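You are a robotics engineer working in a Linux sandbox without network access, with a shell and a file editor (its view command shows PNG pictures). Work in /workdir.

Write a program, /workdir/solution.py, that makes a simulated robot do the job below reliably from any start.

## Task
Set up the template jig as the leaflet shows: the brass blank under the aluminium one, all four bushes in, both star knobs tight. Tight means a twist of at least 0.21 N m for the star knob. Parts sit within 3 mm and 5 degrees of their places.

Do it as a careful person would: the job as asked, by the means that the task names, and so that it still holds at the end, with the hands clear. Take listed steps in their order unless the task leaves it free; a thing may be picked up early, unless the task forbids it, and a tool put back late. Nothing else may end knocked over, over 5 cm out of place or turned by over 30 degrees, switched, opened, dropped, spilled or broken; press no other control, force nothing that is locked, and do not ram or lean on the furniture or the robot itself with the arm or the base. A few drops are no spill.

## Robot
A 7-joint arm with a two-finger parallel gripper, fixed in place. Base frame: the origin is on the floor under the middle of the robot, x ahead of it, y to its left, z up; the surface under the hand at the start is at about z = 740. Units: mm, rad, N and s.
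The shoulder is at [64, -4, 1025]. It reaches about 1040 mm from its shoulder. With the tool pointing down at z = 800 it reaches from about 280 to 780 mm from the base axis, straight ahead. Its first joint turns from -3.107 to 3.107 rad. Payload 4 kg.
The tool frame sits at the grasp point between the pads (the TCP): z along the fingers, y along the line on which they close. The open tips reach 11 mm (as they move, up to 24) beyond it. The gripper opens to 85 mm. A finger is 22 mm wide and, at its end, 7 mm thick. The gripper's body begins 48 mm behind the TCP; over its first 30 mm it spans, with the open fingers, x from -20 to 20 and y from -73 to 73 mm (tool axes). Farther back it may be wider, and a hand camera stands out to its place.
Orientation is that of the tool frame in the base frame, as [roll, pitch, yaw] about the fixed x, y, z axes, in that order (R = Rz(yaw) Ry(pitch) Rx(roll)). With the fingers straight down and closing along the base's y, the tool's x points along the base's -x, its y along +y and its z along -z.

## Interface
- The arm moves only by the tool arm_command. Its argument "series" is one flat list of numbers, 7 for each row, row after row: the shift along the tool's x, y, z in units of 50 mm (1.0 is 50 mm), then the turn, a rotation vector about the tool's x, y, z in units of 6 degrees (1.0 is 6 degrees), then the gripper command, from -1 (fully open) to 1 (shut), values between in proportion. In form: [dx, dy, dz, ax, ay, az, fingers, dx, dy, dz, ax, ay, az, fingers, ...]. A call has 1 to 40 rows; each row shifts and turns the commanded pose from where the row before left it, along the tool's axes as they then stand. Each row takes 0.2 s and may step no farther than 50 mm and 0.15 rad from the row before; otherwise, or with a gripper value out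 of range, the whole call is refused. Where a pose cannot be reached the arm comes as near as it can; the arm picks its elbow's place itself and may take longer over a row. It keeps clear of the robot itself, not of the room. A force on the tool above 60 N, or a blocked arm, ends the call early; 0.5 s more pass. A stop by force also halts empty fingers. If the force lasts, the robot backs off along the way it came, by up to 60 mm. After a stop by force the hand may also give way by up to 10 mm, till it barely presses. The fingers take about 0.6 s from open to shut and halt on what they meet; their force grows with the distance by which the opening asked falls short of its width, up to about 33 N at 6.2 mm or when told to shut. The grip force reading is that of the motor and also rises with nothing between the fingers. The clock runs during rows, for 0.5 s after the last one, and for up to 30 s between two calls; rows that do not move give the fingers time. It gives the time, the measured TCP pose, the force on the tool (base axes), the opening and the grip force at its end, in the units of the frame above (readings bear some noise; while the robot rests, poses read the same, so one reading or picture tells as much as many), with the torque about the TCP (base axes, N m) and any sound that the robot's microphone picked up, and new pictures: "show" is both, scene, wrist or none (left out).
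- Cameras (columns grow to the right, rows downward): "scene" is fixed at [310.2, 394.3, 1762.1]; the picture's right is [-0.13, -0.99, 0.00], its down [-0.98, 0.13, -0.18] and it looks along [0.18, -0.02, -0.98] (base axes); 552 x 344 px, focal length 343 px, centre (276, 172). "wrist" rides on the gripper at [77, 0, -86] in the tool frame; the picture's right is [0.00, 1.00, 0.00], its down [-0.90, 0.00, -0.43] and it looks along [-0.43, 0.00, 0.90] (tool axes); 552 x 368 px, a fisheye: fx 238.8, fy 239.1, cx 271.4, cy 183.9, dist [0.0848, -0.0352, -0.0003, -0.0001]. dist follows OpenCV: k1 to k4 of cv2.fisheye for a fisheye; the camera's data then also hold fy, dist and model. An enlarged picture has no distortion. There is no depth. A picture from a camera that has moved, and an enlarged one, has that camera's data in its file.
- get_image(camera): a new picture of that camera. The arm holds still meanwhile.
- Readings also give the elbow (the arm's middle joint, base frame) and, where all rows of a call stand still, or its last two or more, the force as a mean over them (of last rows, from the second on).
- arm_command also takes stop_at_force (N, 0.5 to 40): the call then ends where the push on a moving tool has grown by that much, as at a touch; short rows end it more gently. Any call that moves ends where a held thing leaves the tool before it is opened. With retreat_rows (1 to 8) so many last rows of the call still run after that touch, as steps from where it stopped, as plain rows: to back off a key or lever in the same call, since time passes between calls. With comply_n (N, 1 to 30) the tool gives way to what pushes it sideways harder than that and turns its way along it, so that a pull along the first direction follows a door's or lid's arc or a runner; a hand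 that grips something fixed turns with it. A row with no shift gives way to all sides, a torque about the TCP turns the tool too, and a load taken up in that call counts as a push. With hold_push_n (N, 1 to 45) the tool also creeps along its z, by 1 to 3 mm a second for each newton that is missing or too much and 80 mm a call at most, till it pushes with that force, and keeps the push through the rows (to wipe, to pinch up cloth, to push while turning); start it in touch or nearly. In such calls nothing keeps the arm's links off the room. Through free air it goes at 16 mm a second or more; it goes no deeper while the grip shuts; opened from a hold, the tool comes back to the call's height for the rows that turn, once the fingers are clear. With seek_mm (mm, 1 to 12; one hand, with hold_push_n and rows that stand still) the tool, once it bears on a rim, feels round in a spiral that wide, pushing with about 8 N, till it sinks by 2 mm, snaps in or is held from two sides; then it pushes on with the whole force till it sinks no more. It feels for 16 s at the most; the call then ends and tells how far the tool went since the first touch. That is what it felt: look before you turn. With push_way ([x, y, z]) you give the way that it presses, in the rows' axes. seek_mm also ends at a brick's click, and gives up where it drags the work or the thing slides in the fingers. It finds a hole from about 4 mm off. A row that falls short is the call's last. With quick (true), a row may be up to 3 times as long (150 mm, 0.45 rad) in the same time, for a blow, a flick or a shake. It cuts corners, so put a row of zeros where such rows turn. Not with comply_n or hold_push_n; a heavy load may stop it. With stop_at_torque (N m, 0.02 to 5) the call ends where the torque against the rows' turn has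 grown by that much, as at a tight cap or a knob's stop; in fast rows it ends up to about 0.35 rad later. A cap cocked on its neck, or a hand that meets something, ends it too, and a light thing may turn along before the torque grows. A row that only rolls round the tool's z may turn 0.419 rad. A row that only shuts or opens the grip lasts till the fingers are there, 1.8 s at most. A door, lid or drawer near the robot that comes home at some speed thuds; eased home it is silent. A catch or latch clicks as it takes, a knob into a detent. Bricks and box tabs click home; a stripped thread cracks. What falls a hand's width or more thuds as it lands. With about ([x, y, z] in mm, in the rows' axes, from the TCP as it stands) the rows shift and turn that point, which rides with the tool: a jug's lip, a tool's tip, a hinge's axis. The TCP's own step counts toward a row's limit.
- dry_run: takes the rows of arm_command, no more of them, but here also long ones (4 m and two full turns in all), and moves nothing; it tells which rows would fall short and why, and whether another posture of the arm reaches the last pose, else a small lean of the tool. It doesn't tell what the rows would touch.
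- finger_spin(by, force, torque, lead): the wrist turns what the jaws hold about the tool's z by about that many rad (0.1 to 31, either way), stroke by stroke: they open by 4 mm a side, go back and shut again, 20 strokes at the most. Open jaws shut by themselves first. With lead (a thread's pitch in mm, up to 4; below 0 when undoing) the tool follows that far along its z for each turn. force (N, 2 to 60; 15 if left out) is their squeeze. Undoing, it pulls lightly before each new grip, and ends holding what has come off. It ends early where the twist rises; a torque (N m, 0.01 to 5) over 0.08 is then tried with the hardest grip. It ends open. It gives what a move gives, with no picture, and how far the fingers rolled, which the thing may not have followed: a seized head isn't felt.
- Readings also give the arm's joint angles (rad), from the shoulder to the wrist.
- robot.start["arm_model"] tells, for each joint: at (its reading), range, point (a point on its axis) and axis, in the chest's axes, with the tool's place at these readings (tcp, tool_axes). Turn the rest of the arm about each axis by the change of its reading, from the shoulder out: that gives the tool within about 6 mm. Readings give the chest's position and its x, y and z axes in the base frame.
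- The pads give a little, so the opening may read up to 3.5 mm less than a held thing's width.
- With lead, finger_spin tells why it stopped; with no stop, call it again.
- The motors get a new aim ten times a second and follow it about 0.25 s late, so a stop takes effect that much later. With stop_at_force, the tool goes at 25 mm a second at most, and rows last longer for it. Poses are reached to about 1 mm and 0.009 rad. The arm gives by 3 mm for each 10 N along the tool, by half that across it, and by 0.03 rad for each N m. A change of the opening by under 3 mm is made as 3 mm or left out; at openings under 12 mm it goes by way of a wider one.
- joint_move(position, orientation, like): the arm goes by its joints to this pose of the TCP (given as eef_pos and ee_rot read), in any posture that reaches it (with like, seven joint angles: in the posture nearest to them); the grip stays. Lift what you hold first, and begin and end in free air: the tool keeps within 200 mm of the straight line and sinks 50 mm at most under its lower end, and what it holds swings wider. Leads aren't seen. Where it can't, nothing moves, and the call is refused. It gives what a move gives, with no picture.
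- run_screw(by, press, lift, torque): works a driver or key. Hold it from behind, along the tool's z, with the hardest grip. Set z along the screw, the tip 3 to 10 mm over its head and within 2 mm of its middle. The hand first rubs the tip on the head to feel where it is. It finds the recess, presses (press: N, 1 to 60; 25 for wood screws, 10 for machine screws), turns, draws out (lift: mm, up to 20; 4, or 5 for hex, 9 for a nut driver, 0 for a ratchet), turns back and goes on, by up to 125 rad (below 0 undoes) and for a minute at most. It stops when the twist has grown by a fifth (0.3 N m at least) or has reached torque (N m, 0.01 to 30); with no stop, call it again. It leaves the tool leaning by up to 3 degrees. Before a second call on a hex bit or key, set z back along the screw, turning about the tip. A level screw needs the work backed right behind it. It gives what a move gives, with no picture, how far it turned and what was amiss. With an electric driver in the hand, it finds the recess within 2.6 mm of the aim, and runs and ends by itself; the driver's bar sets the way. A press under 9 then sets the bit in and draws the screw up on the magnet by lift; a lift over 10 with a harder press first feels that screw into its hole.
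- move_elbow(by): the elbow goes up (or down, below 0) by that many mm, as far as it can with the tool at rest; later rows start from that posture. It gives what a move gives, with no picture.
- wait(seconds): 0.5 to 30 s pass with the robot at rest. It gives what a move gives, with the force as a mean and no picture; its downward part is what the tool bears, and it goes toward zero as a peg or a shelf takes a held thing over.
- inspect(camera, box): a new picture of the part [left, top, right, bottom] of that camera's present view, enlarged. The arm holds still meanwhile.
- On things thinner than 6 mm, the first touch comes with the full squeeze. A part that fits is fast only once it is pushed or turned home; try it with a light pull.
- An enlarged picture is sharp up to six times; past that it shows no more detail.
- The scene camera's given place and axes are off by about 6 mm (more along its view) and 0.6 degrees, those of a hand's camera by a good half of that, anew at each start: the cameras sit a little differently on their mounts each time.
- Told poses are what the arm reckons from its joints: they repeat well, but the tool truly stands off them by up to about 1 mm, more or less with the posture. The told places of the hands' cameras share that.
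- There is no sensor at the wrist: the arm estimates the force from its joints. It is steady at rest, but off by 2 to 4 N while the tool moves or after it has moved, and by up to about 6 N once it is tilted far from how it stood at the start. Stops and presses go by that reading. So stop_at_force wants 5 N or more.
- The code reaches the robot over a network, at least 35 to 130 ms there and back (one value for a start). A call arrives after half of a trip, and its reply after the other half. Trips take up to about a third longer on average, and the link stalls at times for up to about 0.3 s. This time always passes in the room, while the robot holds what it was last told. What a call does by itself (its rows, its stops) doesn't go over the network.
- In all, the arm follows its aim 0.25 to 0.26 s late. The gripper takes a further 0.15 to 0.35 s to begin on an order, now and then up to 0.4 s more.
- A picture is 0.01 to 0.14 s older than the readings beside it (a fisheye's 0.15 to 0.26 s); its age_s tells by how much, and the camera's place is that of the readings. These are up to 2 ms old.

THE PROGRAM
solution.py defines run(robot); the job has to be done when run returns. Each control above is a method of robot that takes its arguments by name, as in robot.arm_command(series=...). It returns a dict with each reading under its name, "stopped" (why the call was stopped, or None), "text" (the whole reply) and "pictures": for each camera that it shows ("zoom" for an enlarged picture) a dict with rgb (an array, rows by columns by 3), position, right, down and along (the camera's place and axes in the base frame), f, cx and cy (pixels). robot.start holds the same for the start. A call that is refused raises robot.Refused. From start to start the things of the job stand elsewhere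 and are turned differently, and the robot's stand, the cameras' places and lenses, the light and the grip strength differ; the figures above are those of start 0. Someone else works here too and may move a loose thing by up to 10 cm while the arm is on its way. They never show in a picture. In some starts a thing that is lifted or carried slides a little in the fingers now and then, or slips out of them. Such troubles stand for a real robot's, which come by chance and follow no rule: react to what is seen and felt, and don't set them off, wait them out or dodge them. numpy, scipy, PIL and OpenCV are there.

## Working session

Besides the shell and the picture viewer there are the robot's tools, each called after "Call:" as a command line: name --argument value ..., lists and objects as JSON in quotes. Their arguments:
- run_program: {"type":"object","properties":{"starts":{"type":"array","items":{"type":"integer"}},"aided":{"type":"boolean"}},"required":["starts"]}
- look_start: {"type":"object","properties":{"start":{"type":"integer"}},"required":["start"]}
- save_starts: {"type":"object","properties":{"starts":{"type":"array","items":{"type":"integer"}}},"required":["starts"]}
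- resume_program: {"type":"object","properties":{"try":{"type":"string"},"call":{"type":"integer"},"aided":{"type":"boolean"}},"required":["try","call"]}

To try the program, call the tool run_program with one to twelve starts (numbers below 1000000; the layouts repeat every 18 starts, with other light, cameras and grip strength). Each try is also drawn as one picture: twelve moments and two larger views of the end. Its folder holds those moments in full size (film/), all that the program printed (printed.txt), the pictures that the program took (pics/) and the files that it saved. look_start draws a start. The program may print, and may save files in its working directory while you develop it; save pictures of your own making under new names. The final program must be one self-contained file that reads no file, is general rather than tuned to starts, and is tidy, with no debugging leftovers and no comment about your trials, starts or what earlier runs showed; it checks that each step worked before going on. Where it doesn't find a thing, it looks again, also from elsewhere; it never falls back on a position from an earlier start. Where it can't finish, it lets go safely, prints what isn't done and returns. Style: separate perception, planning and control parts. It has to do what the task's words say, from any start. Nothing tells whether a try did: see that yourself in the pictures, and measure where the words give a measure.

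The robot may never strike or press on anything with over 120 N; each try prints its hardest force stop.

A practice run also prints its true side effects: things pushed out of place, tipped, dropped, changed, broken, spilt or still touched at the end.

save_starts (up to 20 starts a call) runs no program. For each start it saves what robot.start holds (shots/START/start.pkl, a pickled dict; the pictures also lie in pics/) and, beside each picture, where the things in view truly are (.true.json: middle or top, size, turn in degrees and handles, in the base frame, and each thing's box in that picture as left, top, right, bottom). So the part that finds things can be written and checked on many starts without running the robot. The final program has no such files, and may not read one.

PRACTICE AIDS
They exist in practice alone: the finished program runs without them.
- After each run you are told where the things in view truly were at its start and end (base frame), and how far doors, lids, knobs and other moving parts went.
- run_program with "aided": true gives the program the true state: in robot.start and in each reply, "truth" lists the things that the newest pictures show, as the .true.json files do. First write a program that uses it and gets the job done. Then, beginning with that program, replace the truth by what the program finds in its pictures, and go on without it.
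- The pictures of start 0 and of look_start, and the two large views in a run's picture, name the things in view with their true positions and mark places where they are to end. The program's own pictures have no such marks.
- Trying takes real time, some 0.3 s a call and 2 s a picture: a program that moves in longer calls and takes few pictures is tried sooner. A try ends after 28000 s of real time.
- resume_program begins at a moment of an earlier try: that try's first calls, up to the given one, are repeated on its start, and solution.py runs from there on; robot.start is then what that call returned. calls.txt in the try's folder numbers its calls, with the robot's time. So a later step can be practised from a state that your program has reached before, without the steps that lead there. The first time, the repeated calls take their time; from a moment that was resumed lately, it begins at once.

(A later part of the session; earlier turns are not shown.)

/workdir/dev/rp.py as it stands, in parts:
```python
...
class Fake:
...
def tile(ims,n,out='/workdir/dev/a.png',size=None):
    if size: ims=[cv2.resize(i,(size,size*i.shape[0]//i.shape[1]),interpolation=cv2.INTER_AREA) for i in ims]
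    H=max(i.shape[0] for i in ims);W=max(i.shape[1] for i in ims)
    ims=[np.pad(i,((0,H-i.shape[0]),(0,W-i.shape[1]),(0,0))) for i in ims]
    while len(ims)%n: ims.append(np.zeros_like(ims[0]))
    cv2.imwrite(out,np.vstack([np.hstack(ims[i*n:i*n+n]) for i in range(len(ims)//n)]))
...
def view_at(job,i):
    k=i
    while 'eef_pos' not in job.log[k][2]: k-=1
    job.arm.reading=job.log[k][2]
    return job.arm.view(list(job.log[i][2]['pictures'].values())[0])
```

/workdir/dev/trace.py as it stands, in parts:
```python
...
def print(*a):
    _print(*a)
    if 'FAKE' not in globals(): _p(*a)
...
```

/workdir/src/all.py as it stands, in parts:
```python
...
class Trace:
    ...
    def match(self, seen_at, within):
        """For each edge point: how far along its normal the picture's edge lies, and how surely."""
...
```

Call:
run_program --starts '[135,138,139,140,141,142,143,144]'

```text
start 135: the program ran to its end; ended at 1145 s after 377 calls; force stops 0; side effects: none; picture: runs/050_start135/film.png
truly, at the start (base frame, mm): locating pin middle [541.0, 522.0, 766.0], turned -90.0 degrees; locating pin middle [541.0, 478.0, 766.0], turned -90.0 degrees; brown backing board middle [658.0, 190.0, 755.0], turned -90.0 degrees; brass blank middle [486.0, 5.0, 753.0], turned -90.0 degrees; long aluminium blank middle [658.0, 5.0, 753.0], turned -90.0 degrees; red drill template middle [572.0, 5.0, 756.0], turned -90.0 degrees; large drill bush middle [747.0, 530.0, 749.0], turned 143.0 degrees; small drill bush middle [330.0, 91.0, 749.0], turned 133.0 degrees; small drill bush middle [399.0, 255.0, 749.0], turned -77.0 degrees; large drill bush middle [635.0, 332.0, 749.0], turned 8.0 degrees; blue heel spacer middle [680.0, 424.0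, 750.0], turned 173.0 degrees; strap clamp middle [434.0, 487.0, 745.0], turned 174.0 degrees; blue heel spacer middle [411.0, 414.0, 750.0], turned 148.0 degrees; strap clamp middle [607.0, 600.0, 745.0], turned 68.0 degrees; star knob middle [619.0, 427.0, 754.0], turned 121.0 degrees; star knob middle [309.0, 565.0, 754.0], turned 101.0 degrees
truly, at the end (base frame, mm): locating pin middle [501.0, 313.0, 767.0], turned -90.0 degrees; locating pin middle [501.0, 207.0, 767.0], turned -90.0 degrees; brown backing board middle [501.0, 260.0, 759.0], turned -90.0 degrees; brass blank middle [501.0, 261.0, 763.0], turned -90.0 degrees; long aluminium blank middle [501.0, 261.0, 766.0], turned -90.0 degrees; red drill template middle [502.0, 261.0, 772.0], turned -90.0 degrees; large drill bush middle [502.0, 295.0, 777.0], turned -158.0 degrees; small drill bush middle [502.0, 271.0, 777.0], turned -34.0 degrees; small drill bush middle [502.0, 250.0, 777.0], turned -61.0 degrees; large drill bush middle [502.0, 227.0, 777.0], turned 9.0 degrees; blue heel spacer middle [501.0, 386.0, 766.0], turned -162.0 degrees; strap clamp middle [501.0, 160.0, 781.0], turned -90.0 degrees; strap clamp middle [502.0, 360.0, 781.0], turned 92.0 degrees; star knob middle [501.0, 160.0, 801.0], turned 47.0 degrees; star knob middle [501.0, 360.0, 801.0], turned 42.0 degrees; brass thumb nut middle [569.0, -130.0, 746.0], turned 0.0 degrees
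Trying again: the small bush slipped out of the fingers.
Trying again: the small bush slipped out of the fingers.
Trying again: the star knob slipped out of the fingers.
The jig is set up and both knobs are tight.
calls 378 real 900 cpu 134

start 138: the program ran to its end; ended at 3589 s after 1028 calls; force stops 0; side effects: none; picture: runs/050_start138/film.png
truly, at the start (base frame, mm): locating pin middle [541.0, 522.0, 766.0], turned -90.0 degrees; locating pin middle [541.0, 478.0, 766.0], turned -90.0 degrees; brown backing board middle [658.0, 190.0, 755.0], turned -90.0 degrees; brass blank middle [486.0, 5.0, 753.0], turned -90.0 degrees; long aluminium blank middle [658.0, 5.0, 753.0], turned -90.0 degrees; red drill template middle [572.0, 5.0, 756.0], turned -90.0 degrees; large drill bush middle [703.0, 481.0, 749.0], turned 149.0 degrees; small drill bush middle [580.0, 394.0, 749.0], turned -66.0 degrees; small drill bush middle [415.0, 193.0, 749.0], turned 113.0 degrees; large drill bush middle [408.0, 393.0, 749.0], turned 77.0 degrees; blue heel spacer middle [369.0, 213.0, 750.0], turned 143.0 degrees; strap clamp middle [678.0, 399.0, 745.0], turned -41.0 degrees; blue heel spacer middle [598.0, 457.0, 750.0], turned -95.0 degrees; strap clamp middle [648.0, 559.0, 745.0], turned 164.0 degrees; star knob middle [679.0, 331.0, 754.0], turned 18.0 degrees; star knob middle [358.0, 369.0, 754.0], turned 48.0 degrees
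truly, at the end (base frame, mm): locating pin middle [502.0, 313.0, 767.0], turned -82.0 degrees; locating pin middle [501.0, 207.0, 767.0], turned -89.0 degrees; brown backing board middle [501.0, 261.0, 759.0], turned -90.0 degrees; brass blank middle [501.0, 260.0, 763.0], turned -90.0 degrees; long aluminium blank middle [502.0, 260.0, 766.0], turned -90.0 degrees; red drill template middle [502.0, 260.0, 772.0], turned -90.0 degrees; large drill bush middle [502.0, 294.0, 777.0], turned 25.0 degrees; small drill bush middle [502.0, 271.0, 777.0], turned -126.0 degrees; small drill bush middle [502.0, 249.0, 777.0], turned 97.0 degrees; large drill bush middle [502.0, 226.0, 777.0], turned 76.0 degrees; strap clamp middle [501.0, 160.0, 781.0], turned -90.0 degrees; blue heel spacer middle [502.0, 386.0, 766.0], turned -54.0 degrees; strap clamp middle [502.0, 360.0, 781.0], turned 90.0 degrees; star knob middle [501.0, 360.0, 801.0], turned 46.0 degrees; star knob middle [501.0, 160.0, 801.0], turned -12.0 degrees; brass thumb nut middle [569.0, -130.0, 746.0], turned 0.0 degrees
Trying again: the locating pin slipped out of the fingers.
Trying again: the backing board slipped out of the fingers.
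Trying again: the backing board had to be pushed into the open.
Trying again: the backing board had to be pushed into the open.
Trying again: the backing board had to be pushed into the open.
Trying again: the backing board had to be pushed into the open.
Trying again: the small bush slipped out of the fingers.
Trying again: the small bush had to be pushed into the open.
Trying again: the fingers did not close on the small bush.
Trying again: the fingers did not close on the small bush.
Trying again: the fingers did not close on the small bush.
Trying again: the fingers did not close on the small bush.
Trying again: the fingers did not close on the small bush.
Trying again: the fingers did not close on the small bush.
Trying again: the fingers did not close on the small bush.
Trying again: the fingers did not close on the small bush.
Trying again: the fingers did not close on the small bush.
Trying again: the fingers did not close on the small bush.
Trying again: the fingers did not close on the small bush.
Trying again: the fingers did not close on the small bush.
Trying again: the fingers did not close on the small bush.
Trying again: the fingers did not close on the small bush.
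Trying again: the fingers did not close on the small bush.
Trying again: the large bush slipped out of the fingers.
Trying again: the heel spacer slipped out of the fingers.
Trying again: the strap clamp slipped out of the fingers.
Trying again: the strap clamp is not where it was seen.
Trying again: the strap clamp slipped out of the fingers.
Trying again: the star knob slipped out of the fingers.
Trying again: the star knob slipped out of the fingers.
The jig is set up and both knobs are tight.
calls 1029 real 3162 cpu 1357

start 139: the program ran to its end; ended at 183 s after 78 calls; force stops 0; side effects: none; picture: runs/050_start139/film.png
truly, at the start (base frame, mm): locating pin middle [541.0, 472.0, 766.0], turned -90.0 degrees; locating pin middle [541.0, 428.0, 766.0], turned -90.0 degrees; brown backing board middle [664.0, 139.0, 755.0], turned -89.0 degrees; brass blank middle [486.0, -45.0, 753.0], turned -90.0 degrees; long aluminium blank middle [658.0, -45.0, 753.0], turned -90.0 degrees; red drill template middle [572.0, -45.0, 756.0], turned -90.0 degrees; large drill bush middle [367.0, 130.0, 749.0], turned -176.0 degrees; small drill bush middle [360.0, 438.0, 749.0], turned -29.0 degrees; small drill bush middle [310.0, 63.0, 749.0], turned 4.0 degrees; large drill bush middle [331.0, 338.0, 749.0], turned 18.0 degrees; blue heel spacer middle [659.0, 544.0, 750.0], turned -144.0 degrees; strap clamp middle [398.0, 294.0, 745.0], turned -116.0 degrees; blue heel spacer middle [409.0, 136.0, 750.0], turned -37.0 degrees; strap clamp middle [432.0, 408.0, 745.0], turned 68.0 degrees; star knob middle [653.0, 429.0, 754.0], turned -44.0 degrees; star knob middle [282.0, 522.0, 754.0], turned 37.0 degrees
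truly, at the end (base frame, mm): locating pin middle [541.0, 472.0, 766.0], turned -103.0 degrees; brown backing board middle [664.0, 139.0, 755.0], turned -89.0 degrees; brass blank middle [486.0, -45.0, 753.0], turned -90.0 degrees; long aluminium blank middle [658.0, -45.0, 753.0], turned -90.0 degrees; red drill template middle [572.0, -45.0, 756.0], turned -90.0 degrees; large drill bush middle [367.0, 130.0, 749.0], turned -176.0 degrees; small drill bush middle [360.0, 438.0, 749.0], turned -29.0 degrees; small drill bush middle [310.0, 63.0, 749.0], turned 4.0 degrees; large drill bush middle [331.0, 338.0, 749.0], turned 18.0 degrees; blue heel spacer middle [659.0, 544.0, 750.0], turned -144.0 degrees; strap clamp middle [398.0, 294.0, 745.0], turned -116.0 degrees; blue heel spacer middle [409.0, 136.0, 750.0], turned -37.0 degrees; strap clamp middle [432.0, 408.0, 745.0], turned 68.0 degrees; star knob middle [653.0, 429.0, 754.0], turned -44.0 degrees; star knob middle [282.0, 522.0, 754.0], turned 37.0 degrees; template jig leaflet middle [840.0, 146.0, 873.0], turned -91.0 degrees
Trying again: the locating pin slipped out of the fingers.
Stopping: row 1 steps farther than a row can; nothing moved.
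Not done: locating pin not in place; backing board not in place; brass blank not in place; aluminium blank not in place; drill template not in place; small bush not in place; small bush not in place; large bush not in place; large bush not in place; heel spacer not in place; heel spacer not in place; strap clamp not in place; strap clamp not in place; star knob not in place; star knob not in place; star knob not tight; star knob not tight
calls 79 real 168 cpu 34

start 140: the program ran to its end; ended at 1474 s after 469 calls; force stops 0; side effects: none; picture: runs/050_start140/film.png
truly, at the start (base frame, mm): locating pin middle [522.0, -541.0, 766.0], turned 180.0 degrees; locating pin middle [478.0, -541.0, 766.0], turned 180.0 degrees; brown backing board middle [190.0, -658.0, 755.0], turned 180.0 degrees; brass blank middle [5.0, -486.0, 753.0], turned 180.0 degrees; long aluminium blank middle [5.0, -658.0, 753.0], turned 180.0 degrees; red drill template middle [5.0, -572.0, 756.0], turned 180.0 degrees; large drill bush middle [234.0, -368.0, 749.0], turned 17.0 degrees; small drill bush middle [195.0, -592.0, 749.0], turned -94.0 degrees; small drill bush middle [231.0, -555.0, 749.0], turned 109.0 degrees; large drill bush middle [242.0, -414.0, 749.0], turned -121.0 degrees; blue heel spacer middle [144.0, -412.0, 750.0], turned -60.0 degrees; strap clamp middle [331.0, -622.0, 745.0], turned 57.0 degrees; blue heel spacer middle [374.0, -327.0, 750.0], turned 93.0 degrees; strap clamp middle [435.0, -692.0, 745.0], turned -127.0 degrees; star knob middle [581.0, -703.0, 754.0], turned 91.0 degrees; star knob middle [509.0, -364.0, 754.0], turned -50.0 degrees
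truly, at the end (base frame, mm): locating pin middle [313.0, -501.0, 767.0], turned 178.0 degrees; locating pin middle [207.0, -502.0, 767.0], turned 23.0 degrees; brown backing board middle [260.0, -501.0, 759.0], turned -180.0 degrees; brass blank middle [260.0, -501.0, 763.0], turned 180.0 degrees; long aluminium blank middle [260.0, -502.0, 766.0], turned -180.0 degrees; red drill template middle [260.0, -502.0, 772.0], turned -180.0 degrees; large drill bush middle [294.0, -502.0, 777.0], turned -8.0 degrees; small drill bush middle [271.0, -502.0, 777.0], turned -95.0 degrees; small drill bush middle [249.0, -502.0, 777.0], turned 108.0 degrees; large drill bush middle [226.0, -502.0, 777.0], turned -121.0 degrees; strap clamp middle [159.0, -501.0, 781.0], turned 180.0 degrees; blue heel spacer middle [386.0, -501.0, 766.0], turned 99.0 degrees; strap clamp middle [360.0, -502.0, 781.0], turned 0.0 degrees; star knob middle [360.0, -501.0, 801.0], turned 72.0 degrees; star knob middle [160.0, -501.0, 801.0], turned -102.0 degrees; brass thumb nut middle [-130.0, -569.0, 746.0], turned -90.0 degrees
Trying again: the locating pin slipped out of the fingers.
Trying again: the drill template slipped out of the fingers.
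Trying again: the large bush slipped out of the fingers.
Trying again: the large bush is not where it was seen.
Trying again: the heel spacer slipped out of the fingers.
Trying again: the heel spacer slipped out of the fingers.
Trying again: the strap clamp slipped out of the fingers.
Trying again: the star knob slipped out of the fingers.
Trying again: the star knob had to be pushed into the open.
Trying again: the star knob did not stay as it was put.
The jig is set up and both knobs are tight.
calls 470 real 1284 cpu 322

start 141: the program ran to its end; ended at 1398 s after 449 calls; force stops 0; side effects: none; picture: runs/050_start141/film.png
truly, at the start (base frame, mm): locating pin middle [478.0, -541.0, 766.0], turned 180.0 degrees; brown backing board middle [190.0, -658.0, 755.0], turned 180.0 degrees; brass blank middle [5.0, -486.0, 753.0], turned 180.0 degrees; long aluminium blank middle [5.0, -661.0, 753.0], turned -178.0 degrees; red drill template middle [5.0, -572.0, 756.0], turned 180.0 degrees; large drill bush middle [532.0, -398.0, 749.0], turned -58.0 degrees; small drill bush middle [180.0, -586.0, 749.0], turned -101.0 degrees; small drill bush middle [157.0, -446.0, 749.0], turned 107.0 degrees; large drill bush middle [287.0, -401.0, 749.0], turned 58.0 degrees; blue heel spacer middle [321.0, -609.0, 750.0], turned -34.0 degrees; strap clamp middle [408.0, -673.0, 745.0], turned -128.0 degrees; blue heel spacer middle [231.0, -398.0, 750.0], turned -120.0 degrees; strap clamp middle [330.0, -366.0, 745.0], turned 94.0 degrees; star knob middle [572.0, -486.0, 754.0], turned -144.0 degrees; star knob middle [556.0, -646.0, 754.0], turned -143.0 degrees
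truly, at the end (base frame, mm): locating pin middle [313.0, -501.0, 767.0], turned -178.0 degrees; locating pin middle [207.0, -501.0, 767.0], turned -177.0 degrees; brass blank middle [261.0, -502.0, 763.0], turned 180.0 degrees; long aluminium blank middle [261.0, -502.0, 766.0], turned 180.0 degrees; red drill template middle [261.0, -501.0, 772.0], turned 180.0 degrees; large drill bush middle [295.0, -502.0, 777.0], turned 149.0 degrees; small drill bush middle [272.0, -501.0, 777.0], turned -103.0 degrees; small drill bush middle [250.0, -501.0, 777.0], turned 107.0 degrees; large drill bush middle [227.0, -501.0, 777.0], turned 64.0 degrees; blue heel spacer middle [386.0, -501.0, 766.0], turned -44.0 degrees; strap clamp middle [360.0, -501.0, 781.0], turned 0.0 degrees; strap clamp middle [160.0, -501.0, 781.0], turned -180.0 degrees; star knob middle [160.0, -501.0, 801.0], turned -163.0 degrees; star knob middle [360.0, -501.0, 801.0], turned -164.0 degrees; brass thumb nut middle [-130.0, -569.0, 746.0], turned -90.0 degrees
Trying again: the large bush slipped out of the fingers.
Trying again: the heel spacer slipped out of the fingers.
Trying again: the star knob slipped out of the fingers.
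Trying again: the star knob slipped out of the fingers.
The jig is set up and both knobs are tight.
calls 450 real 1200 cpu 260

start 142: the program ran to its end; ended at 1293 s after 425 calls; force stops 0; side effects: none; picture: runs/050_start142/film.png
truly, at the start (base frame, mm): locating pin middle [541.0, 522.0, 766.0], turned -90.0 degrees; locating pin middle [541.0, 478.0, 766.0], turned -90.0 degrees; brown backing board middle [658.0, 190.0, 755.0], turned -90.0 degrees; brass blank middle [486.0, 5.0, 753.0], turned -90.0 degrees; long aluminium blank middle [658.0, 5.0, 753.0], turned -90.0 degrees; red drill template middle [572.0, 5.0, 756.0], turned -90.0 degrees; large drill bush middle [343.0, 496.0, 749.0], turned 140.0 degrees; small drill bush middle [339.0, 407.0, 749.0], turned 116.0 degrees; small drill bush middle [372.0, 171.0, 749.0], turned 98.0 degrees; large drill bush middle [643.0, 448.0, 749.0], turned 4.0 degrees; blue heel spacer middle [409.0, 313.0, 750.0], turned 155.0 degrees; strap clamp middle [714.0, 518.0, 745.0], turned -172.0 degrees; blue heel spacer middle [424.0, 255.0, 750.0], turned -146.0 degrees; strap clamp middle [546.0, 589.0, 745.0], turned -150.0 degrees; star knob middle [437.0, 178.0, 754.0], turned -79.0 degrees; star knob middle [634.0, 347.0, 754.0], turned 72.0 degrees
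truly, at the end (base frame, mm): locating pin middle [502.0, 313.0, 767.0], turned 130.0 degrees; locating pin middle [501.0, 207.0, 767.0], turned -90.0 degrees; brown backing board middle [501.0, 260.0, 759.0], turned -90.0 degrees; brass blank middle [501.0, 260.0, 763.0], turned -90.0 degrees; long aluminium blank middle [501.0, 260.0, 766.0], turned -90.0 degrees; red drill template middle [502.0, 259.0, 772.0], turned -90.0 degrees; large drill bush middle [502.0, 293.0, 777.0], turned 137.0 degrees; small drill bush middle [502.0, 270.0, 777.0], turned 114.0 degrees; small drill bush middle [502.0, 248.0, 777.0], turned 98.0 degrees; large drill bush middle [502.0, 226.0, 777.0], turned 23.0 degrees; blue heel spacer middle [501.0, 386.0, 766.0], turned -150.0 degrees; strap clamp middle [501.0, 360.0, 781.0], turned 91.0 degrees; strap clamp middle [500.0, 161.0, 781.0], turned -90.0 degrees; star knob middle [501.0, 160.0, 801.0], turned 108.0 degrees; star knob middle [501.0, 360.0, 801.0], turned 39.0 degrees; template jig leaflet middle [840.0, 179.0, 873.0], turned -90.0 degrees
Trying again: the locating pin slipped out of the fingers.
Trying again: the drill template slipped out of the fingers.
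Trying again: the large bush slipped out of the fingers.
Trying again: the heel spacer slipped out of the fingers.
Trying again: the strap clamp slipped out of the fingers.
Trying again: the star knob slipped out of the fingers.
Trying again: the star knob slipped out of the fingers.
The jig is set up and both knobs are tight.
calls 426 real 1071 cpu 243

start 143: the program ran to its end; ended at 660 s after 359 calls; force stops 0; side effects: none; picture: runs/050_start143/film.png
truly, at the start (base frame, mm): locating pin middle [522.0, -541.0, 766.0], turned 180.0 degrees; locating pin middle [478.0, -541.0, 766.0], turned 180.0 degrees; brown backing board middle [190.0, -658.0, 755.0], turned 180.0 degrees; brass blank middle [5.0, -486.0, 753.0], turned 180.0 degrees; long aluminium blank middle [5.0, -658.0, 753.0], turned 180.0 degrees; red drill template middle [5.0, -572.0, 756.0], turned 180.0 degrees; large drill bush middle [142.0, -592.0, 749.0], turned 5.0 degrees; small drill bush middle [89.0, -718.0, 749.0], turned 113.0 degrees; small drill bush middle [544.0, -432.0, 749.0], turned 145.0 degrees; large drill bush middle [327.0, -712.0, 749.0], turned 171.0 degrees; blue heel spacer middle [312.0, -407.0, 750.0], turned 34.0 degrees; strap clamp middle [457.0, -693.0, 745.0], turned -26.0 degrees; blue heel spacer middle [501.0, -427.0, 750.0], turned -77.0 degrees; strap clamp middle [348.0, -635.0, 745.0], turned -61.0 degrees; star knob middle [220.0, -585.0, 754.0], turned -159.0 degrees; star knob middle [591.0, -683.0, 754.0], turned 32.0 degrees
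truly, at the end (base frame, mm): locating pin middle [313.0, -501.0, 766.0], turned 178.0 degrees; locating pin middle [207.0, -501.0, 766.0], turned -150.0 degrees; brown backing board middle [209.0, -621.0, 764.0], turned 165.0 degrees; brass blank middle [5.0, -486.0, 753.0], turned 180.0 degrees; long aluminium blank middle [5.0, -658.0, 753.0], turned 180.0 degrees; red drill template middle [5.0, -572.0, 756.0], turned 180.0 degrees; large drill bush middle [142.0, -592.0, 749.0], turned 5.0 degrees; small drill bush middle [89.0, -718.0, 749.0], turned 113.0 degrees; small drill bush middle [544.0, -432.0, 749.0], turned 145.0 degrees; large drill bush middle [327.0, -712.0, 749.0], turned 171.0 degrees; blue heel spacer middle [312.0, -407.0, 750.0], turned 34.0 degrees; strap clamp middle [457.0, -693.0, 745.0], turned -26.0 degrees; blue heel spacer middle [501.0, -427.0, 750.0], turned -77.0 degrees; strap clamp middle [348.0, -635.0, 745.0], turned -61.0 degrees; star knob middle [220.0, -585.0, 754.0], turned -159.0 degrees; star knob middle [591.0, -683.0, 754.0], turned 32.0 degrees
Trying again: the locating pin slipped out of the fingers.
Trying again: the backing board slipped out of the fingers.
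Trying again: a move fell short.
Trying again: a move fell short.
Trying again: a move fell short.
Trying again: a move fell short.
Trying again: a move fell short.
Trying again: a move fell short.
Trying again: a move fell short.
Trying again: a move fell short.
Trying again: a move fell short.
Trying again: a move fell short.
Trying again: a move fell short.
Trying again: a move fell short.
Trying again: a move fell short.
Trying again: a move fell short.
Trying again: a move fell short.
Trying again: a move fell short.
Trying again: a move fell short.
Trying again: a move fell short.
Trying again: a move fell short.
Stopping: the backing board would not go into its place.
Not done: backing board not in place; brass blank not in place; aluminium blank not in place; drill template not in place; small bush not in place; small bush not in place; large bush not in place; large bush not in place; heel spacer not in place; heel spacer not in place; strap clamp not in place; strap clamp not in place; star knob not in place; star knob not in place; star knob not tight; star knob not tight
calls 360 real 443 cpu 83

start 144: the program ran to its end; ended at 2045 s after 634 calls; force stops 0; side effects: none; picture: runs/050_start144/film.png
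truly, at the start (base frame, mm): locating pin middle [541.0, 522.0, 766.0], turned -90.0 degrees; locating pin middle [541.0, 478.0, 766.0], turned -90.0 degrees; brown backing board middle [658.0, 190.0, 755.0], turned -90.0 degrees; brass blank middle [486.0, 5.0, 753.0], turned -90.0 degrees; long aluminium blank middle [658.0, 5.0, 753.0], turned -90.0 degrees; red drill template middle [572.0, 5.0, 756.0], turned -90.0 degrees; large drill bush middle [587.0, 370.0, 749.0], turned 58.0 degrees; small drill bush middle [576.0, 164.0, 749.0], turned -75.0 degrees; small drill bush middle [381.0, 234.0, 749.0], turned -55.0 degrees; large drill bush middle [463.0, 453.0, 749.0], turned -131.0 degrees; blue heel spacer middle [513.0, 561.0, 750.0], turned -80.0 degrees; strap clamp middle [305.0, 448.0, 745.0], turned 88.0 degrees; blue heel spacer middle [418.0, 529.0, 750.0], turned 122.0 degrees; strap clamp middle [641.0, 273.0, 745.0], turned 98.0 degrees; star knob middle [646.0, 403.0, 754.0], turned -127.0 degrees; star knob middle [334.0, 301.0, 754.0], turned -38.0 degrees
truly, at the end (base frame, mm): locating pin middle [501.0, 313.0, 766.0], turned -57.0 degrees; locating pin middle [501.0, 207.0, 766.0], turned -79.0 degrees; brown backing board middle [501.0, 260.0, 759.0], turned -90.0 degrees; brass blank middle [501.0, 259.0, 763.0], turned 90.0 degrees; long aluminium blank middle [501.0, 260.0, 766.0], turned -90.0 degrees; red drill template middle [501.0, 260.0, 772.0], turned -90.0 degrees; large drill bush middle [501.0, 226.0, 777.0], turned 76.0 degrees; small drill bush middle [501.0, 271.0, 777.0], turned -57.0 degrees; small drill bush middle [501.0, 248.0, 777.0], turned -33.0 degrees; large drill bush middle [501.0, 293.0, 777.0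], turned 126.0 degrees; blue heel spacer middle [501.0, 386.0, 766.0], turned 84.0 degrees; strap clamp middle [501.0, 360.0, 781.0], turned 90.0 degrees; strap clamp middle [501.0, 160.0, 781.0], turned -90.0 degrees; star knob middle [501.0, 160.0, 801.0], turned 170.0 degrees; star knob middle [501.0, 360.0, 801.0], turned -139.0 degrees; brass thumb nut middle [569.0, -130.0, 746.0], turned 0.0 degrees
Trying again: the locating pin slipped out of the fingers.
Trying again: the backing board slipped out of the fingers.
Trying again: the backing board does not go down.
Trying again: the brass blank slipped out of the fingers.
Trying again: the aluminium blank slipped out of the fingers.
Trying again: the aluminium blank had to be pushed into the open.
Trying again: the aluminium blank had to be pushed into the open.
Trying again: the aluminium blank had to be pushed into the open.
Trying again: the drill template is not where it was seen.
Trying again: the small bush slipped out of the fingers.
Trying again: the large bush slipped out of the fingers.
Trying again: the strap clamp slipped out of the fingers.
Trying again: the star knob slipped out of the fingers.
The jig is set up and both knobs are tight.
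calls 635 real 1767 cpu 467
```

```bash
cd /workdir; export OMP_NUM_THREADS=1; tail -12 runs/050_start139/trace.txt | cut -c1-200; cat > /tmp/v.py <<'E'
exec(open('/workdir/dev/rp.py').read())
log=Fake('050_start139').log
for i in range(len(log)-10,len(log)):
    n,k,o=log[i]
    s=np.array(k.get('series',[])).reshape(-1,7)
    print(i,n,o.get('opening'),o.get('eef_pos'),o.get('ee_rot'),len(s),s[:2].round(2).tolist(),(o.get('stopped') or o.get('refused') or '')[:100])
log=Fake('050_start143').log
for i in range(108,135):
    n,k,o=log[i]
    s=np.array(k.get('series',[])).reshape(-1,7)
    print(i,n,o.get('opening'),o.get('eef_pos'),o.get('ee_rot'),len(s),o.get('joint angles'),(o.get('stopped') or o.get('refused') or '')[:150])
E
python3 /tmp/v.py; sed -n 14,40p runs/050_start143/trace.txt | cut -c1-200
```

```text
#46   searched; truth []
#48 PICK locating pin at [540.76 427.42 765.42] tilt 0.1 cost 0.0 lean 0.1/0.0 play 6.0 short 0.0  sight 0.73
#54   hand 0.74 off [ 0.03 -0.14 -0.01] [-0.3  0.2  0. ] guide 0.24 [0. 0.]
#56   down [0.14 0.01 9.16] of 17.0 F [1.8, 0.4, 0.1] row 5: 
#57   seek [-0.36  0.21 -1.64]  t 149.3
#61   back 0.64 off [-0.28 -0.57 -0.08] [ 0.   0.  -9.2]
#64 PICK locating pin at [540.94 471.76 766.04] tilt 0.0 cost 0.0 lean 0.0/0.0 play 6.0 short 0.0  sight 0.70
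#70 Stopping: row 1 steps farther than a row can; nothing moved.
#72   hand 0.65 off [-1.73 -0.22 31.61] [-0.4 -4.8  0.1] guide 0.37 [0. 0.]
#74   down [-0.16  0.36 -1.96] of 21.6 F [1.3, -0.2, 0.7] 
#78 Not done: locating pin not in place; backing board not in place; brass blank not in place; aluminium blank not in place; drill template not in place; small bush not in place; small bush not in pla
#78 calls 79 real 168 cpu 34
69 arm_command 0.0 [536.5, 450.7, 861.8] [-3.142, -0.002, 0.796] 8 [[-0.0, -0.0, -0.5, -0.0, -0.0, -0.0, 1.0], [-0.0, -0.0, -0.5, -0.0, 0.0, -0.0, 1.0]] stopped in row 4: the held thing left the tool; the commanded pose is now the measured one
70 arm_command None None None 5 [[-2.67, 1.79, 0.01, -0.01, -0.02, 0.05, 0.48], [-0.5, 0.34, 0.0, -0.0, 0.0, -0.0, 0.48]] row 1 steps farther than a row can; nothing moved
71 arm_command 22.0 [540.8, 471.5, 822.1] [3.14, 0.0, 0.796] 6 [[0.18, -0.12, 0.39, -0.01, -0.01, -0.0, 0.48], [0.18, -0.12, 0.3, -0.01, -0.01, -0.0, 0.48]] 
72 inspect None None None 0 [] 
73 arm_command 22.0 [539.4, 469.1, 841.9] [-3.135, -0.084, 0.796] 4 [[-0.03, 0.01, -0.2, 0.03, 0.4, -0.01, 0.48], [-0.02, 0.01, -0.2, 0.03, 0.4, -0.01, 0.48]] 
74 arm_command 22.0 [539.1, 469.7, 819.9] [-3.135, -0.082, 0.796] 7 [[-0.01, 0.0, 0.07, -0.0, -0.0, 0.0, 0.48], [-0.01, 0.0, 0.07, -0.0, -0.0, 0.0, 0.48]] 
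75 arm_command 16.1 [539.2, 469.7, 820.1] [-3.135, -0.084, 0.796] 1 [[0.0, 0.0, 0.0, 0.0, 0.0, 0.0, 0.62]] 
76 arm_command 16.1 [539.6, 469.5, 845.7] [-3.135, -0.084, 0.796] 8 [[0.01, -0.0, -0.07, -0.0, -0.0, 0.0, 0.62], [0.01, -0.0, -0.07, -0.0, -0.0, 0.0, 0.62]] 
77 arm_command 26.0 [539.5, 469.5, 845.5] [-3.135, -0.084, 0.796] 1 [[0.0, 0.0, 0.0, 0.0, 0.0, 0.0, 0.39]] 
78 arm_command 26.0 [538.9, 468.6, 919.9] [-3.135, -0.084, 0.796] 20 [[0.01, -0.0, -0.08, -0.0, -0.0, 0.0, 0.39], [0.01, -0.0, -0.08, -0.0, -0.0, 0.0, 0.39]] 
108 arm_command 68.0 [182.7, -643.2, 856.8] [-2.778, -0.18, -0.395] 3 [-1.513, 1.388, 0.663, 0.04, -0.991, 1.972, 1.086] 
109 arm_command 68.0 [181.3, -643.4, 856.3] [-2.782, -0.182, -0.379] 3 [-1.517, 1.393, 0.665, 0.026, -0.991, 1.977, 1.094] 
110 arm_command 68.0 [181.7, -644.4, 856.1] [-2.786, -0.194, -0.361] 3 [-1.52, 1.395, 0.661, 0.021, -0.993, 1.976, 1.114] 
111 arm_command 68.0 [219.1, -398.9, 965.2] [-2.786, -0.194, -0.361] 10 [-0.92, 0.606, 0.836, 1.555, -0.682, 1.539, 1.56] 
112 joint_move 68.0 [219.6, -399.2, 964.7] [-3.14, -0.002, -1.19] 0 [-1.168, 0.363, 0.038, 1.684, -0.017, 1.093, 0.021] 
113 arm_command 68.0 [219.6, -399.2, 964.7] [-3.14, -0.002, -1.19] 2 [-1.168, 0.363, 0.038, 1.684, -0.017, 1.094, 0.021] 
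114 arm_command 68.0 [181.3, -641.5, 858.9] [-2.784, -0.184, -0.359] 14 [-1.529, 1.395, -0.202, 0.04, -0.124, 1.957, 1.11] 
115 arm_command 68.0 [181.7, -641.0, 857.9] [-2.784, -0.183, -0.353] 3 [-1.527, 1.401, -0.201, 0.028, -0.122, 1.965, 1.115] 
116 arm_command 68.0 [181.6, -641.0, 858.1] [-2.784, -0.183, -0.353] 3 [-1.527, 1.401, -0.201, 0.028, -0.122, 1.965, 1.115] 
117 arm_command 68.0 [181.5, -641.7, 856.7] [-2.784, -0.183, -0.353] 3 [-1.525, 1.407, -0.201, 0.021, -0.124, 1.967, 1.115] 
118 arm_command 68.0 [181.1, -642.1, 856.7] [-2.786, -0.19, -0.347] 3 [-1.529, 1.407, -0.202, 0.021, -0.126, 1.965, 1.124] 
119 arm_command 68.0 [181.4, -641.8, 856.8] [-2.784, -0.191, -0.346] 3 [-1.529, 1.407, -0.202, 0.021, -0.126, 1.965, 1.124] 
120 arm_command 68.0 [180.8, -642.3, 855.2] [-2.786, -0.19, -0.346] 3 [-1.529, 1.407, -0.202, 0.023, -0.126, 1.962, 1.126] 
121 arm_command 68.0 [181.2, -642.5, 855.8] [-2.786, -0.19, -0.346] 3 [-1.529, 1.407, -0.202, 0.023, -0.126, 1.962, 1.126] 
122 arm_command 68.0 [181.4, -643.2, 855.7] [-2.791, -0.193, -0.337] 3 [-1.529, 1.407, -0.201, 0.021, -0.126, 1.962, 1.133] 
123 arm_command 68.0 [180.3, -643.4, 856.0] [-2.787, -0.201, -0.338] 3 [-1.532, 1.408, -0.206, 0.021, -0.129, 1.962, 1.138] 
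124 arm_command 68.0 [220.4, -399.5, 964.2] [-2.787, -0.201, -0.338] 10 [-1.607, 0.534, -0.279, 1.522, -0.216, 1.316, 1.126] 
125 joint_move 68.0 [219.1, -399.2, 964.8] [3.14, -0.001, -1.189] 0 [-1.18, 0.365, 0.019, 1.681, -0.007, 1.094, 0.012] 
126 arm_command 68.0 [219.1, -399.2, 964.5] [3.141, 0.0, -1.189] 2 [-1.18, 0.365, 0.019, 1.681, -0.007, 1.094, 0.012] 
127 arm_command 68.0 [181.5, -640.5, 858.1] [-2.782, -0.182, -0.353] 14 [-1.527, 1.396, -0.222, 0.04, -0.103, 1.958, 1.114] 
128 arm_command 68.0 [181.3, -641.0, 857.3] [-2.784, -0.182, -0.354] 3 [-1.525, 1.405, -0.222, 0.021, -0.103, 1.969, 1.114] 
129 arm_command 68.0 [181.2, -641.1, 857.8] [-2.784, -0.182, -0.354] 3 [-1.527, 1.405, -0.222, 0.021, -0.103, 1.969, 1.114] 
130 arm_command 68.0 [180.9, -641.9, 856.1] [-2.782, -0.188, -0.354] 3 [-1.529, 1.407, -0.223, 0.021, -0.105, 1.965, 1.117] 
131 arm_command 68.0 [181.2, -642.7, 856.8] [-2.787, -0.19, -0.346] 3 [-1.529, 1.401, -0.223, 0.03, -0.105, 1.958, 1.124] 
132 arm_command 68.0 [181.2, -642.6, 856.4] [-2.787, -0.19, -0.346] 3 [-1.529, 1.403, -0.223, 0.03, -0.105, 1.957, 1.124] 
133 arm_command 68.0 [181.2, -642.7, 856.4] [-2.787, -0.19, -0.346] 3 [-1.529, 1.403, -0.223, 0.03, -0.105, 1.957, 1.124] 
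134 arm_command 68.0 [180.4, -643.2, 855.4] [-2.787, -0.197, -0.34] 3 [-1.531, 1.408, -0.225, 0.021, -0.106, 1.962, 1.134] 
#72   hand 0.59 off [0.08 0.15 0.31] [0.2 0.2 0. ] guide 0.26 [-0.04  0.31]
#75   down [-0.    0.55  9.22] of 17.0 F [1.2, 0.0, -1.4] row 6: 
#76   seek [ 0.2   0.45 -1.48]  t 191.7
#80   back 0.65 off [-0.21  0.11 -0.11] [ 0.  -0.  -0.3]
#83 PICK backing board at [ 189.78 -657.89  753.91] tilt 0.1 cost 0.8 lean 0.1/0.0 play 6.0 short 4.3  sight 0.80
#91 DROP backing board 5 8 [ 236.6 -553.6  828.1]
#91 Trying again: the backing board slipped out of the fingers.
#97   examine backing board [ 260. -501.  758.] h1 -> none 0.00
#99   overlook [ 236. -554.  749.] True
#105   miss large bush [ 141. -592.  748.] 0.46
#105   examine backing board [ 236. -625.  757.] h0 -> [ 209.58 -620.38  764.29] 0.77 tilt 20.5
#105   searched; truth []
#113   regain [-1.52  1.4   0.66  0.02 -0.99  1.98  1.11] -> [-1.17  0.36  0.04  1.68 -0.02  1.09  0.02]
#118 Trying again: a move fell short.
#126   regain [-1.53  1.41 -0.21  0.02 -0.13  1.96  1.14] -> [-1.18  0.36  0.02  1.68 -0.01  1.09  0.01]
#131 Trying again: a move fell short.
#139   regain [-1.53  1.41 -0.23  0.02 -0.11  1.96  1.13] -> [-1.2   0.36 -0.01  1.68  0.    1.1  -0.01]
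#144 Trying again: a move fell short.
#152   regain [-1.53  1.41 -0.23  0.02 -0.11  1.96  1.13] -> [-1.16  0.36  0.05  1.68 -0.02  1.1   0.02]
#157 Trying again: a move fell short.
#165   regain [-1.53  1.41 -0.21  0.02 -0.13  1.96  1.13] -> [-1.15  0.37  0.06  1.68 -0.02  1.1   0.03]
#170 Trying again: a move fell short.
#178   regain [-1.53  1.41 -0.21  0.02 -0.13  1.96  1.13] -> [-1.19  0.36  0.01  1.68 -0.01  1.09  0.01]
#183 Trying again: a move fell short.
#191   regain [-1.53  1.41 -0.21  0.02 -0.12  1.96  1.13] -> [-1.16  0.37  0.04  1.68 -0.02  1.1   0.02]
#196 Trying again: a move fell short.
#204   regain [-1.53  1.41 -0.21  0.03 -0.12  1.96  1.14] -> [-1.2   0.36 -0.01  1.68  0.    1.1   0.  ]
```

```bash
cd /workdir; export OMP_NUM_THREADS=1; grep -n "small bush\|lower\|wipe" runs/050_start138/trace.txt | cut -c1-170 | sed -n 8,70p | awk 'NR<22 || NR>52'
```

```text
73:#239   examine small bush [424. 188. 770.] h0 -> none 0.00
74:#245   examine small bush [392. 204. 752.] h0 -> none 0.12
76:#254   examine small bush [203. 352. 752.] h0 -> none 0.25
77:#260   examine small bush [203. 302. 752.] h0 -> none 0.24
79:#268   examine small bush [814.  81. 752.] h0 -> none 0.34
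80:#274   examine small bush [796.  83. 752.] h0 -> none 0.37
82:#282   examine small bush [463. 409. 753.] h0 -> none 0.22
83:#288   examine small bush [204. 517. 752.] h0 -> none 0.27
85:#297   examine small bush [202. 119. 752.] h0 -> none 0.26
86:#303   examine small bush [203. 155. 752.] h0 -> none 0.30
88:#312   examine small bush [ 473. -102.  752.] h0 -> none 0.24
89:#318   examine small bush [ 514. -102.  752.] h0 -> none 0.24
91:#327   examine small bush [ 622. -185.  757.] h0 -> none 0.27
92:#333   examine small bush [ 621. -210.  755.] h0 -> none 0.33
94:#341   examine small bush [494. -96. 752.] h0 -> none 0.32
95:#348   examine small bush [579. 465. 752.] h0 -> none 0.32
96:#354   examine small bush [617. 461. 752.] h0 -> none 0.35
97:#360   examine small bush [551. 319. 759.] h0 -> none 0.00
98:#366   examine small bush [540. 544. 762.] h0 -> [550.06 532.36 749.03] 0.52 tilt 81.2
100:#368 PICK small bush at [415.65 192.84 748.95] tilt 0.0 cost 0.9 lean 0.0/0.0 play 6.0 short 2.3  sight 0.75
101:#376 DROP small bush 3 6 [458.7 221.6 830.5]
151:#588   lower 32.4 stopped in row 7: the force on the tool changed by F [-3.2, -2.3, -1.3]
152:#589 Trying again: the fingers did not close on the small bush.
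153:#591 PICK small bush at [599.4  450.84 747.81] tilt 90.0 cost 11.1 lean 42.0/48.0 play 6.0 short 1.1 ASIDE sight 0.70
154:#593   lower 32.4 stopped in row 7: the force on the tool changed by F [-2.9, 0.1, -0.1]
155:#594 Trying again: the fingers did not close on the small bush.
156:#597 PICK small bush at [599.42 450.71 747.77] tilt 90.0 cost 14.1 lean 42.0/48.0 play 6.0 short 1.1 ASIDE sight 0.71
157:#599   lower 32.5 stopped in row 7: the force on the tool changed by F [-2.4, -0.3, -0.5]
158:#600 Trying again: the fingers did not close on the small bush.
159:#602 PICK small bush at [599.38 450.66 747.74] tilt 90.0 cost 17.1 lean 42.0/48.0 play 6.0 short 1.1 ASIDE sight 0.70
160:#605   lower 32.5 stopped in row 7: the force on the tool changed by F [-1.5, -0.8, 0.0]
161:#606 Trying again: the fingers did not close on the small bush.
```

```bash
cd /workdir; export OMP_NUM_THREADS=1; sed -n '60,72p;101,150p;161,172p' runs/050_start138/trace.txt | grep -v "fingers did not\|lower 32" | cut -c1-160; cat > /tmp/v.py <<'E'
exec(open('/workdir/dev/rp.py').read())
log=Fake('050_start138').log
import re
want=[]
for l in open('/workdir/runs/050_start138/trace.txt'):
    m=re.match(r'#(\d+) +(PICK small|examine small.*tilt)',l)
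    if m: want.append(int(m[1]))
ims=[]
for i in want:
    n,k,o=log[i]
    p=list(o['pictures'].values())[0]; im=p['rgb'][...,::-1].copy(); cv2.putText(im,str(i),(10,40),0,1.2,(0,255,255),2); ims.append(im)
print(want)
tile(ims[1:8]+ims[-5:],4,size=380)
E
python3 /tmp/v.py
```

```text
#195   back 0.80 off [ 0.26 -0.33  0.04] [-0.1 -0.   0.2]
#197 PICK drill template at [572.36   4.89 756.12] tilt 0.0 cost 0.8 lean 0.0/0.0 play 6.0 short 3.3  sight 0.78
#203   hand 0.67 off [-0.1   0.05 -0.45] [-0.   0.1 -0.1] guide 0.16 [0. 0.]
#205   down [-0.4   0.4   1.27] of 27.0 F [-2.2, -0.7, 1.0] row 8: 
#209   back 0.70 off [-0.21  0.47  0.08] [ 0.1 -0.   0.1]
#211   overlook [581. 394. 750.] True
#217   examine small bush [598. 452. 752.] h0 -> none 0.32
#223   examine small bush [598. 473. 752.] h0 -> none 0.34
#225   overlook [521. 360. 750.] True
#227   overlook [701. 361. 750.] True
#229   overlook [521. 560. 750.] True
#231   overlook [701. 561. 750.] True
#233   overlook [522. 160. 750.] True
#376 DROP small bush 3 6 [458.7 221.6 830.5]
#376 Trying again: the small bush slipped out of the fingers.
#382   examine small bush [416. 193. 749.] h1 -> [415.18 192.06 748.4 ] 0.74 tilt 0.0
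#382   searched; truth []
#384 PICK small bush at [415.37 191.65 748.43] tilt 0.0 cost 0.9 lean 0.0/0.0 play 6.0 short 2.3  sight 0.73
#390   hand 0.70 off [-0.51  0.31 -0.35] [ 0.  0. -0.] guide 0.65 [-0.18 -0.77]
#393   down [-0.04  0.06  0.91] of 13.5 F [-3.2, -1.6, 6.3] 
#397   back 0.72 off [0.17 0.69 0.02] [ 0. -0.  0.]
#400   wipe [-118.     -0.31    0.  ] [459.7 539.2 781. ] [-0.3, -3.2, 1.4] 
#401   miss small bush [550. 532. 749.] 0.72
#401 Trying again: the small bush had to be pushed into the open.
#404   overlook [434. 533. 750.] True
#410   examine small bush [588. 474. 752.] h0 -> none 0.33
#416   examine small bush [525. 538. 773.] h0 -> none 0.48
#418   overlook [521. 560. 750.] True
#424   examine small bush [599. 457. 752.] h0 -> none 0.32
#430   examine small bush [656. 532. 752.] h0 -> none 0.36
#432   overlook [341. 560. 750.] True
#438   examine small bush [204. 519. 752.] h0 -> none 0.24
#444   examine small bush [452. 391. 765.] h0 -> none 0.13
#446   overlook [521. 360. 750.] True
#448   overlook [341. 360. 750.] True
#454   examine small bush [204. 351. 752.] h0 -> none 0.29
#461   examine small bush [204. 257. 752.] h0 -> none 0.19
#464   overlook [701. 561. 750.] True
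#466   overlook [701. 361. 750.] True
#468   overlook [522. 160. 750.] True
#470   overlook [342. 160. 750.] True
#476   examine small bush [203. 119. 752.] h0 -> none 0.25
#482   examine small bush [202. 155. 752.] h0 -> none 0.30
#484   overlook [702. 161. 750.] True
#491   examine small bush [814.  82. 752.] h0 -> none 0.32
#497   examine small bush [796.  84. 752.] h0 -> none 0.39
#499   overlook [522. -40. 750.] True
#506   examine small bush [ 471. -104.  752.] h0 -> none 0.29
#512   examine small bush [ 514. -103.  752.] h0 -> none 0.30
#515   overlook [342. -40. 750.] True
#521   examine small bush [495. -96. 752.] h0 -> none 0.25
#523   overlook [702. -39. 750.] True
#529   examine small bush [ 622. -183.  757.] h0 -> none 0.27
#536   examine small bush [ 621. -209.  755.] h0 -> none 0.27
#543   examine small bush [544. 536. 773.] h0 -> none 0.47
#549   examine small bush [524. 520. 753.] h0 -> none 0.44
#555   examine small bush [689. 526. 752.] h0 -> none 0.31
#564   examine small bush [164. 573. 758.] h0 -> none 0.29
#571   examine small bush [194. 575. 753.] h0 -> none 0.38
#577   examine small bush [197. 490. 752.] h0 -> none 0.26
#583   examine small bush [587. 437. 752.] h0 -> [599.79 451.02 747.89] 0.56 tilt 90.0
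#583   searched; truth []
#586 PICK small bush at [599.62 450.65 747.83] tilt 90.0 cost 8.1 lean 42.0/48.0 play 6.0 short 1.1 ASIDE sight 0.70
#608 PICK small bush at [599.44 450.76 747.7 ] tilt 90.0 cost 20.1 lean 42.0/48.0 play 6.0 short 1.1 ASIDE sight 0.70
#613 PICK small bush at [599.54 450.42 747.66] tilt 89.9 cost 23.1 lean 41.9/48.0 play 6.0 short 1.1 ASIDE sight 0.69
#618 PICK small bush at [599.71 450.52 747.62] tilt 89.9 cost 26.1 lean 41.9/48.0 play 6.0 short 1.1 ASIDE sight 0.71
#623 PICK small bush at [599.69 450.71 747.6 ] tilt 89.9 cost 29.1 lean 41.9/48.0 play 6.0 short 1.1 ASIDE sight 0.71
[366, 368, 382, 384, 583, 586, 591, 597, 602, 608, 613, 618, 623, 629, 635, 640, 647, 652, 657, 662, 667, 682, 698]
```

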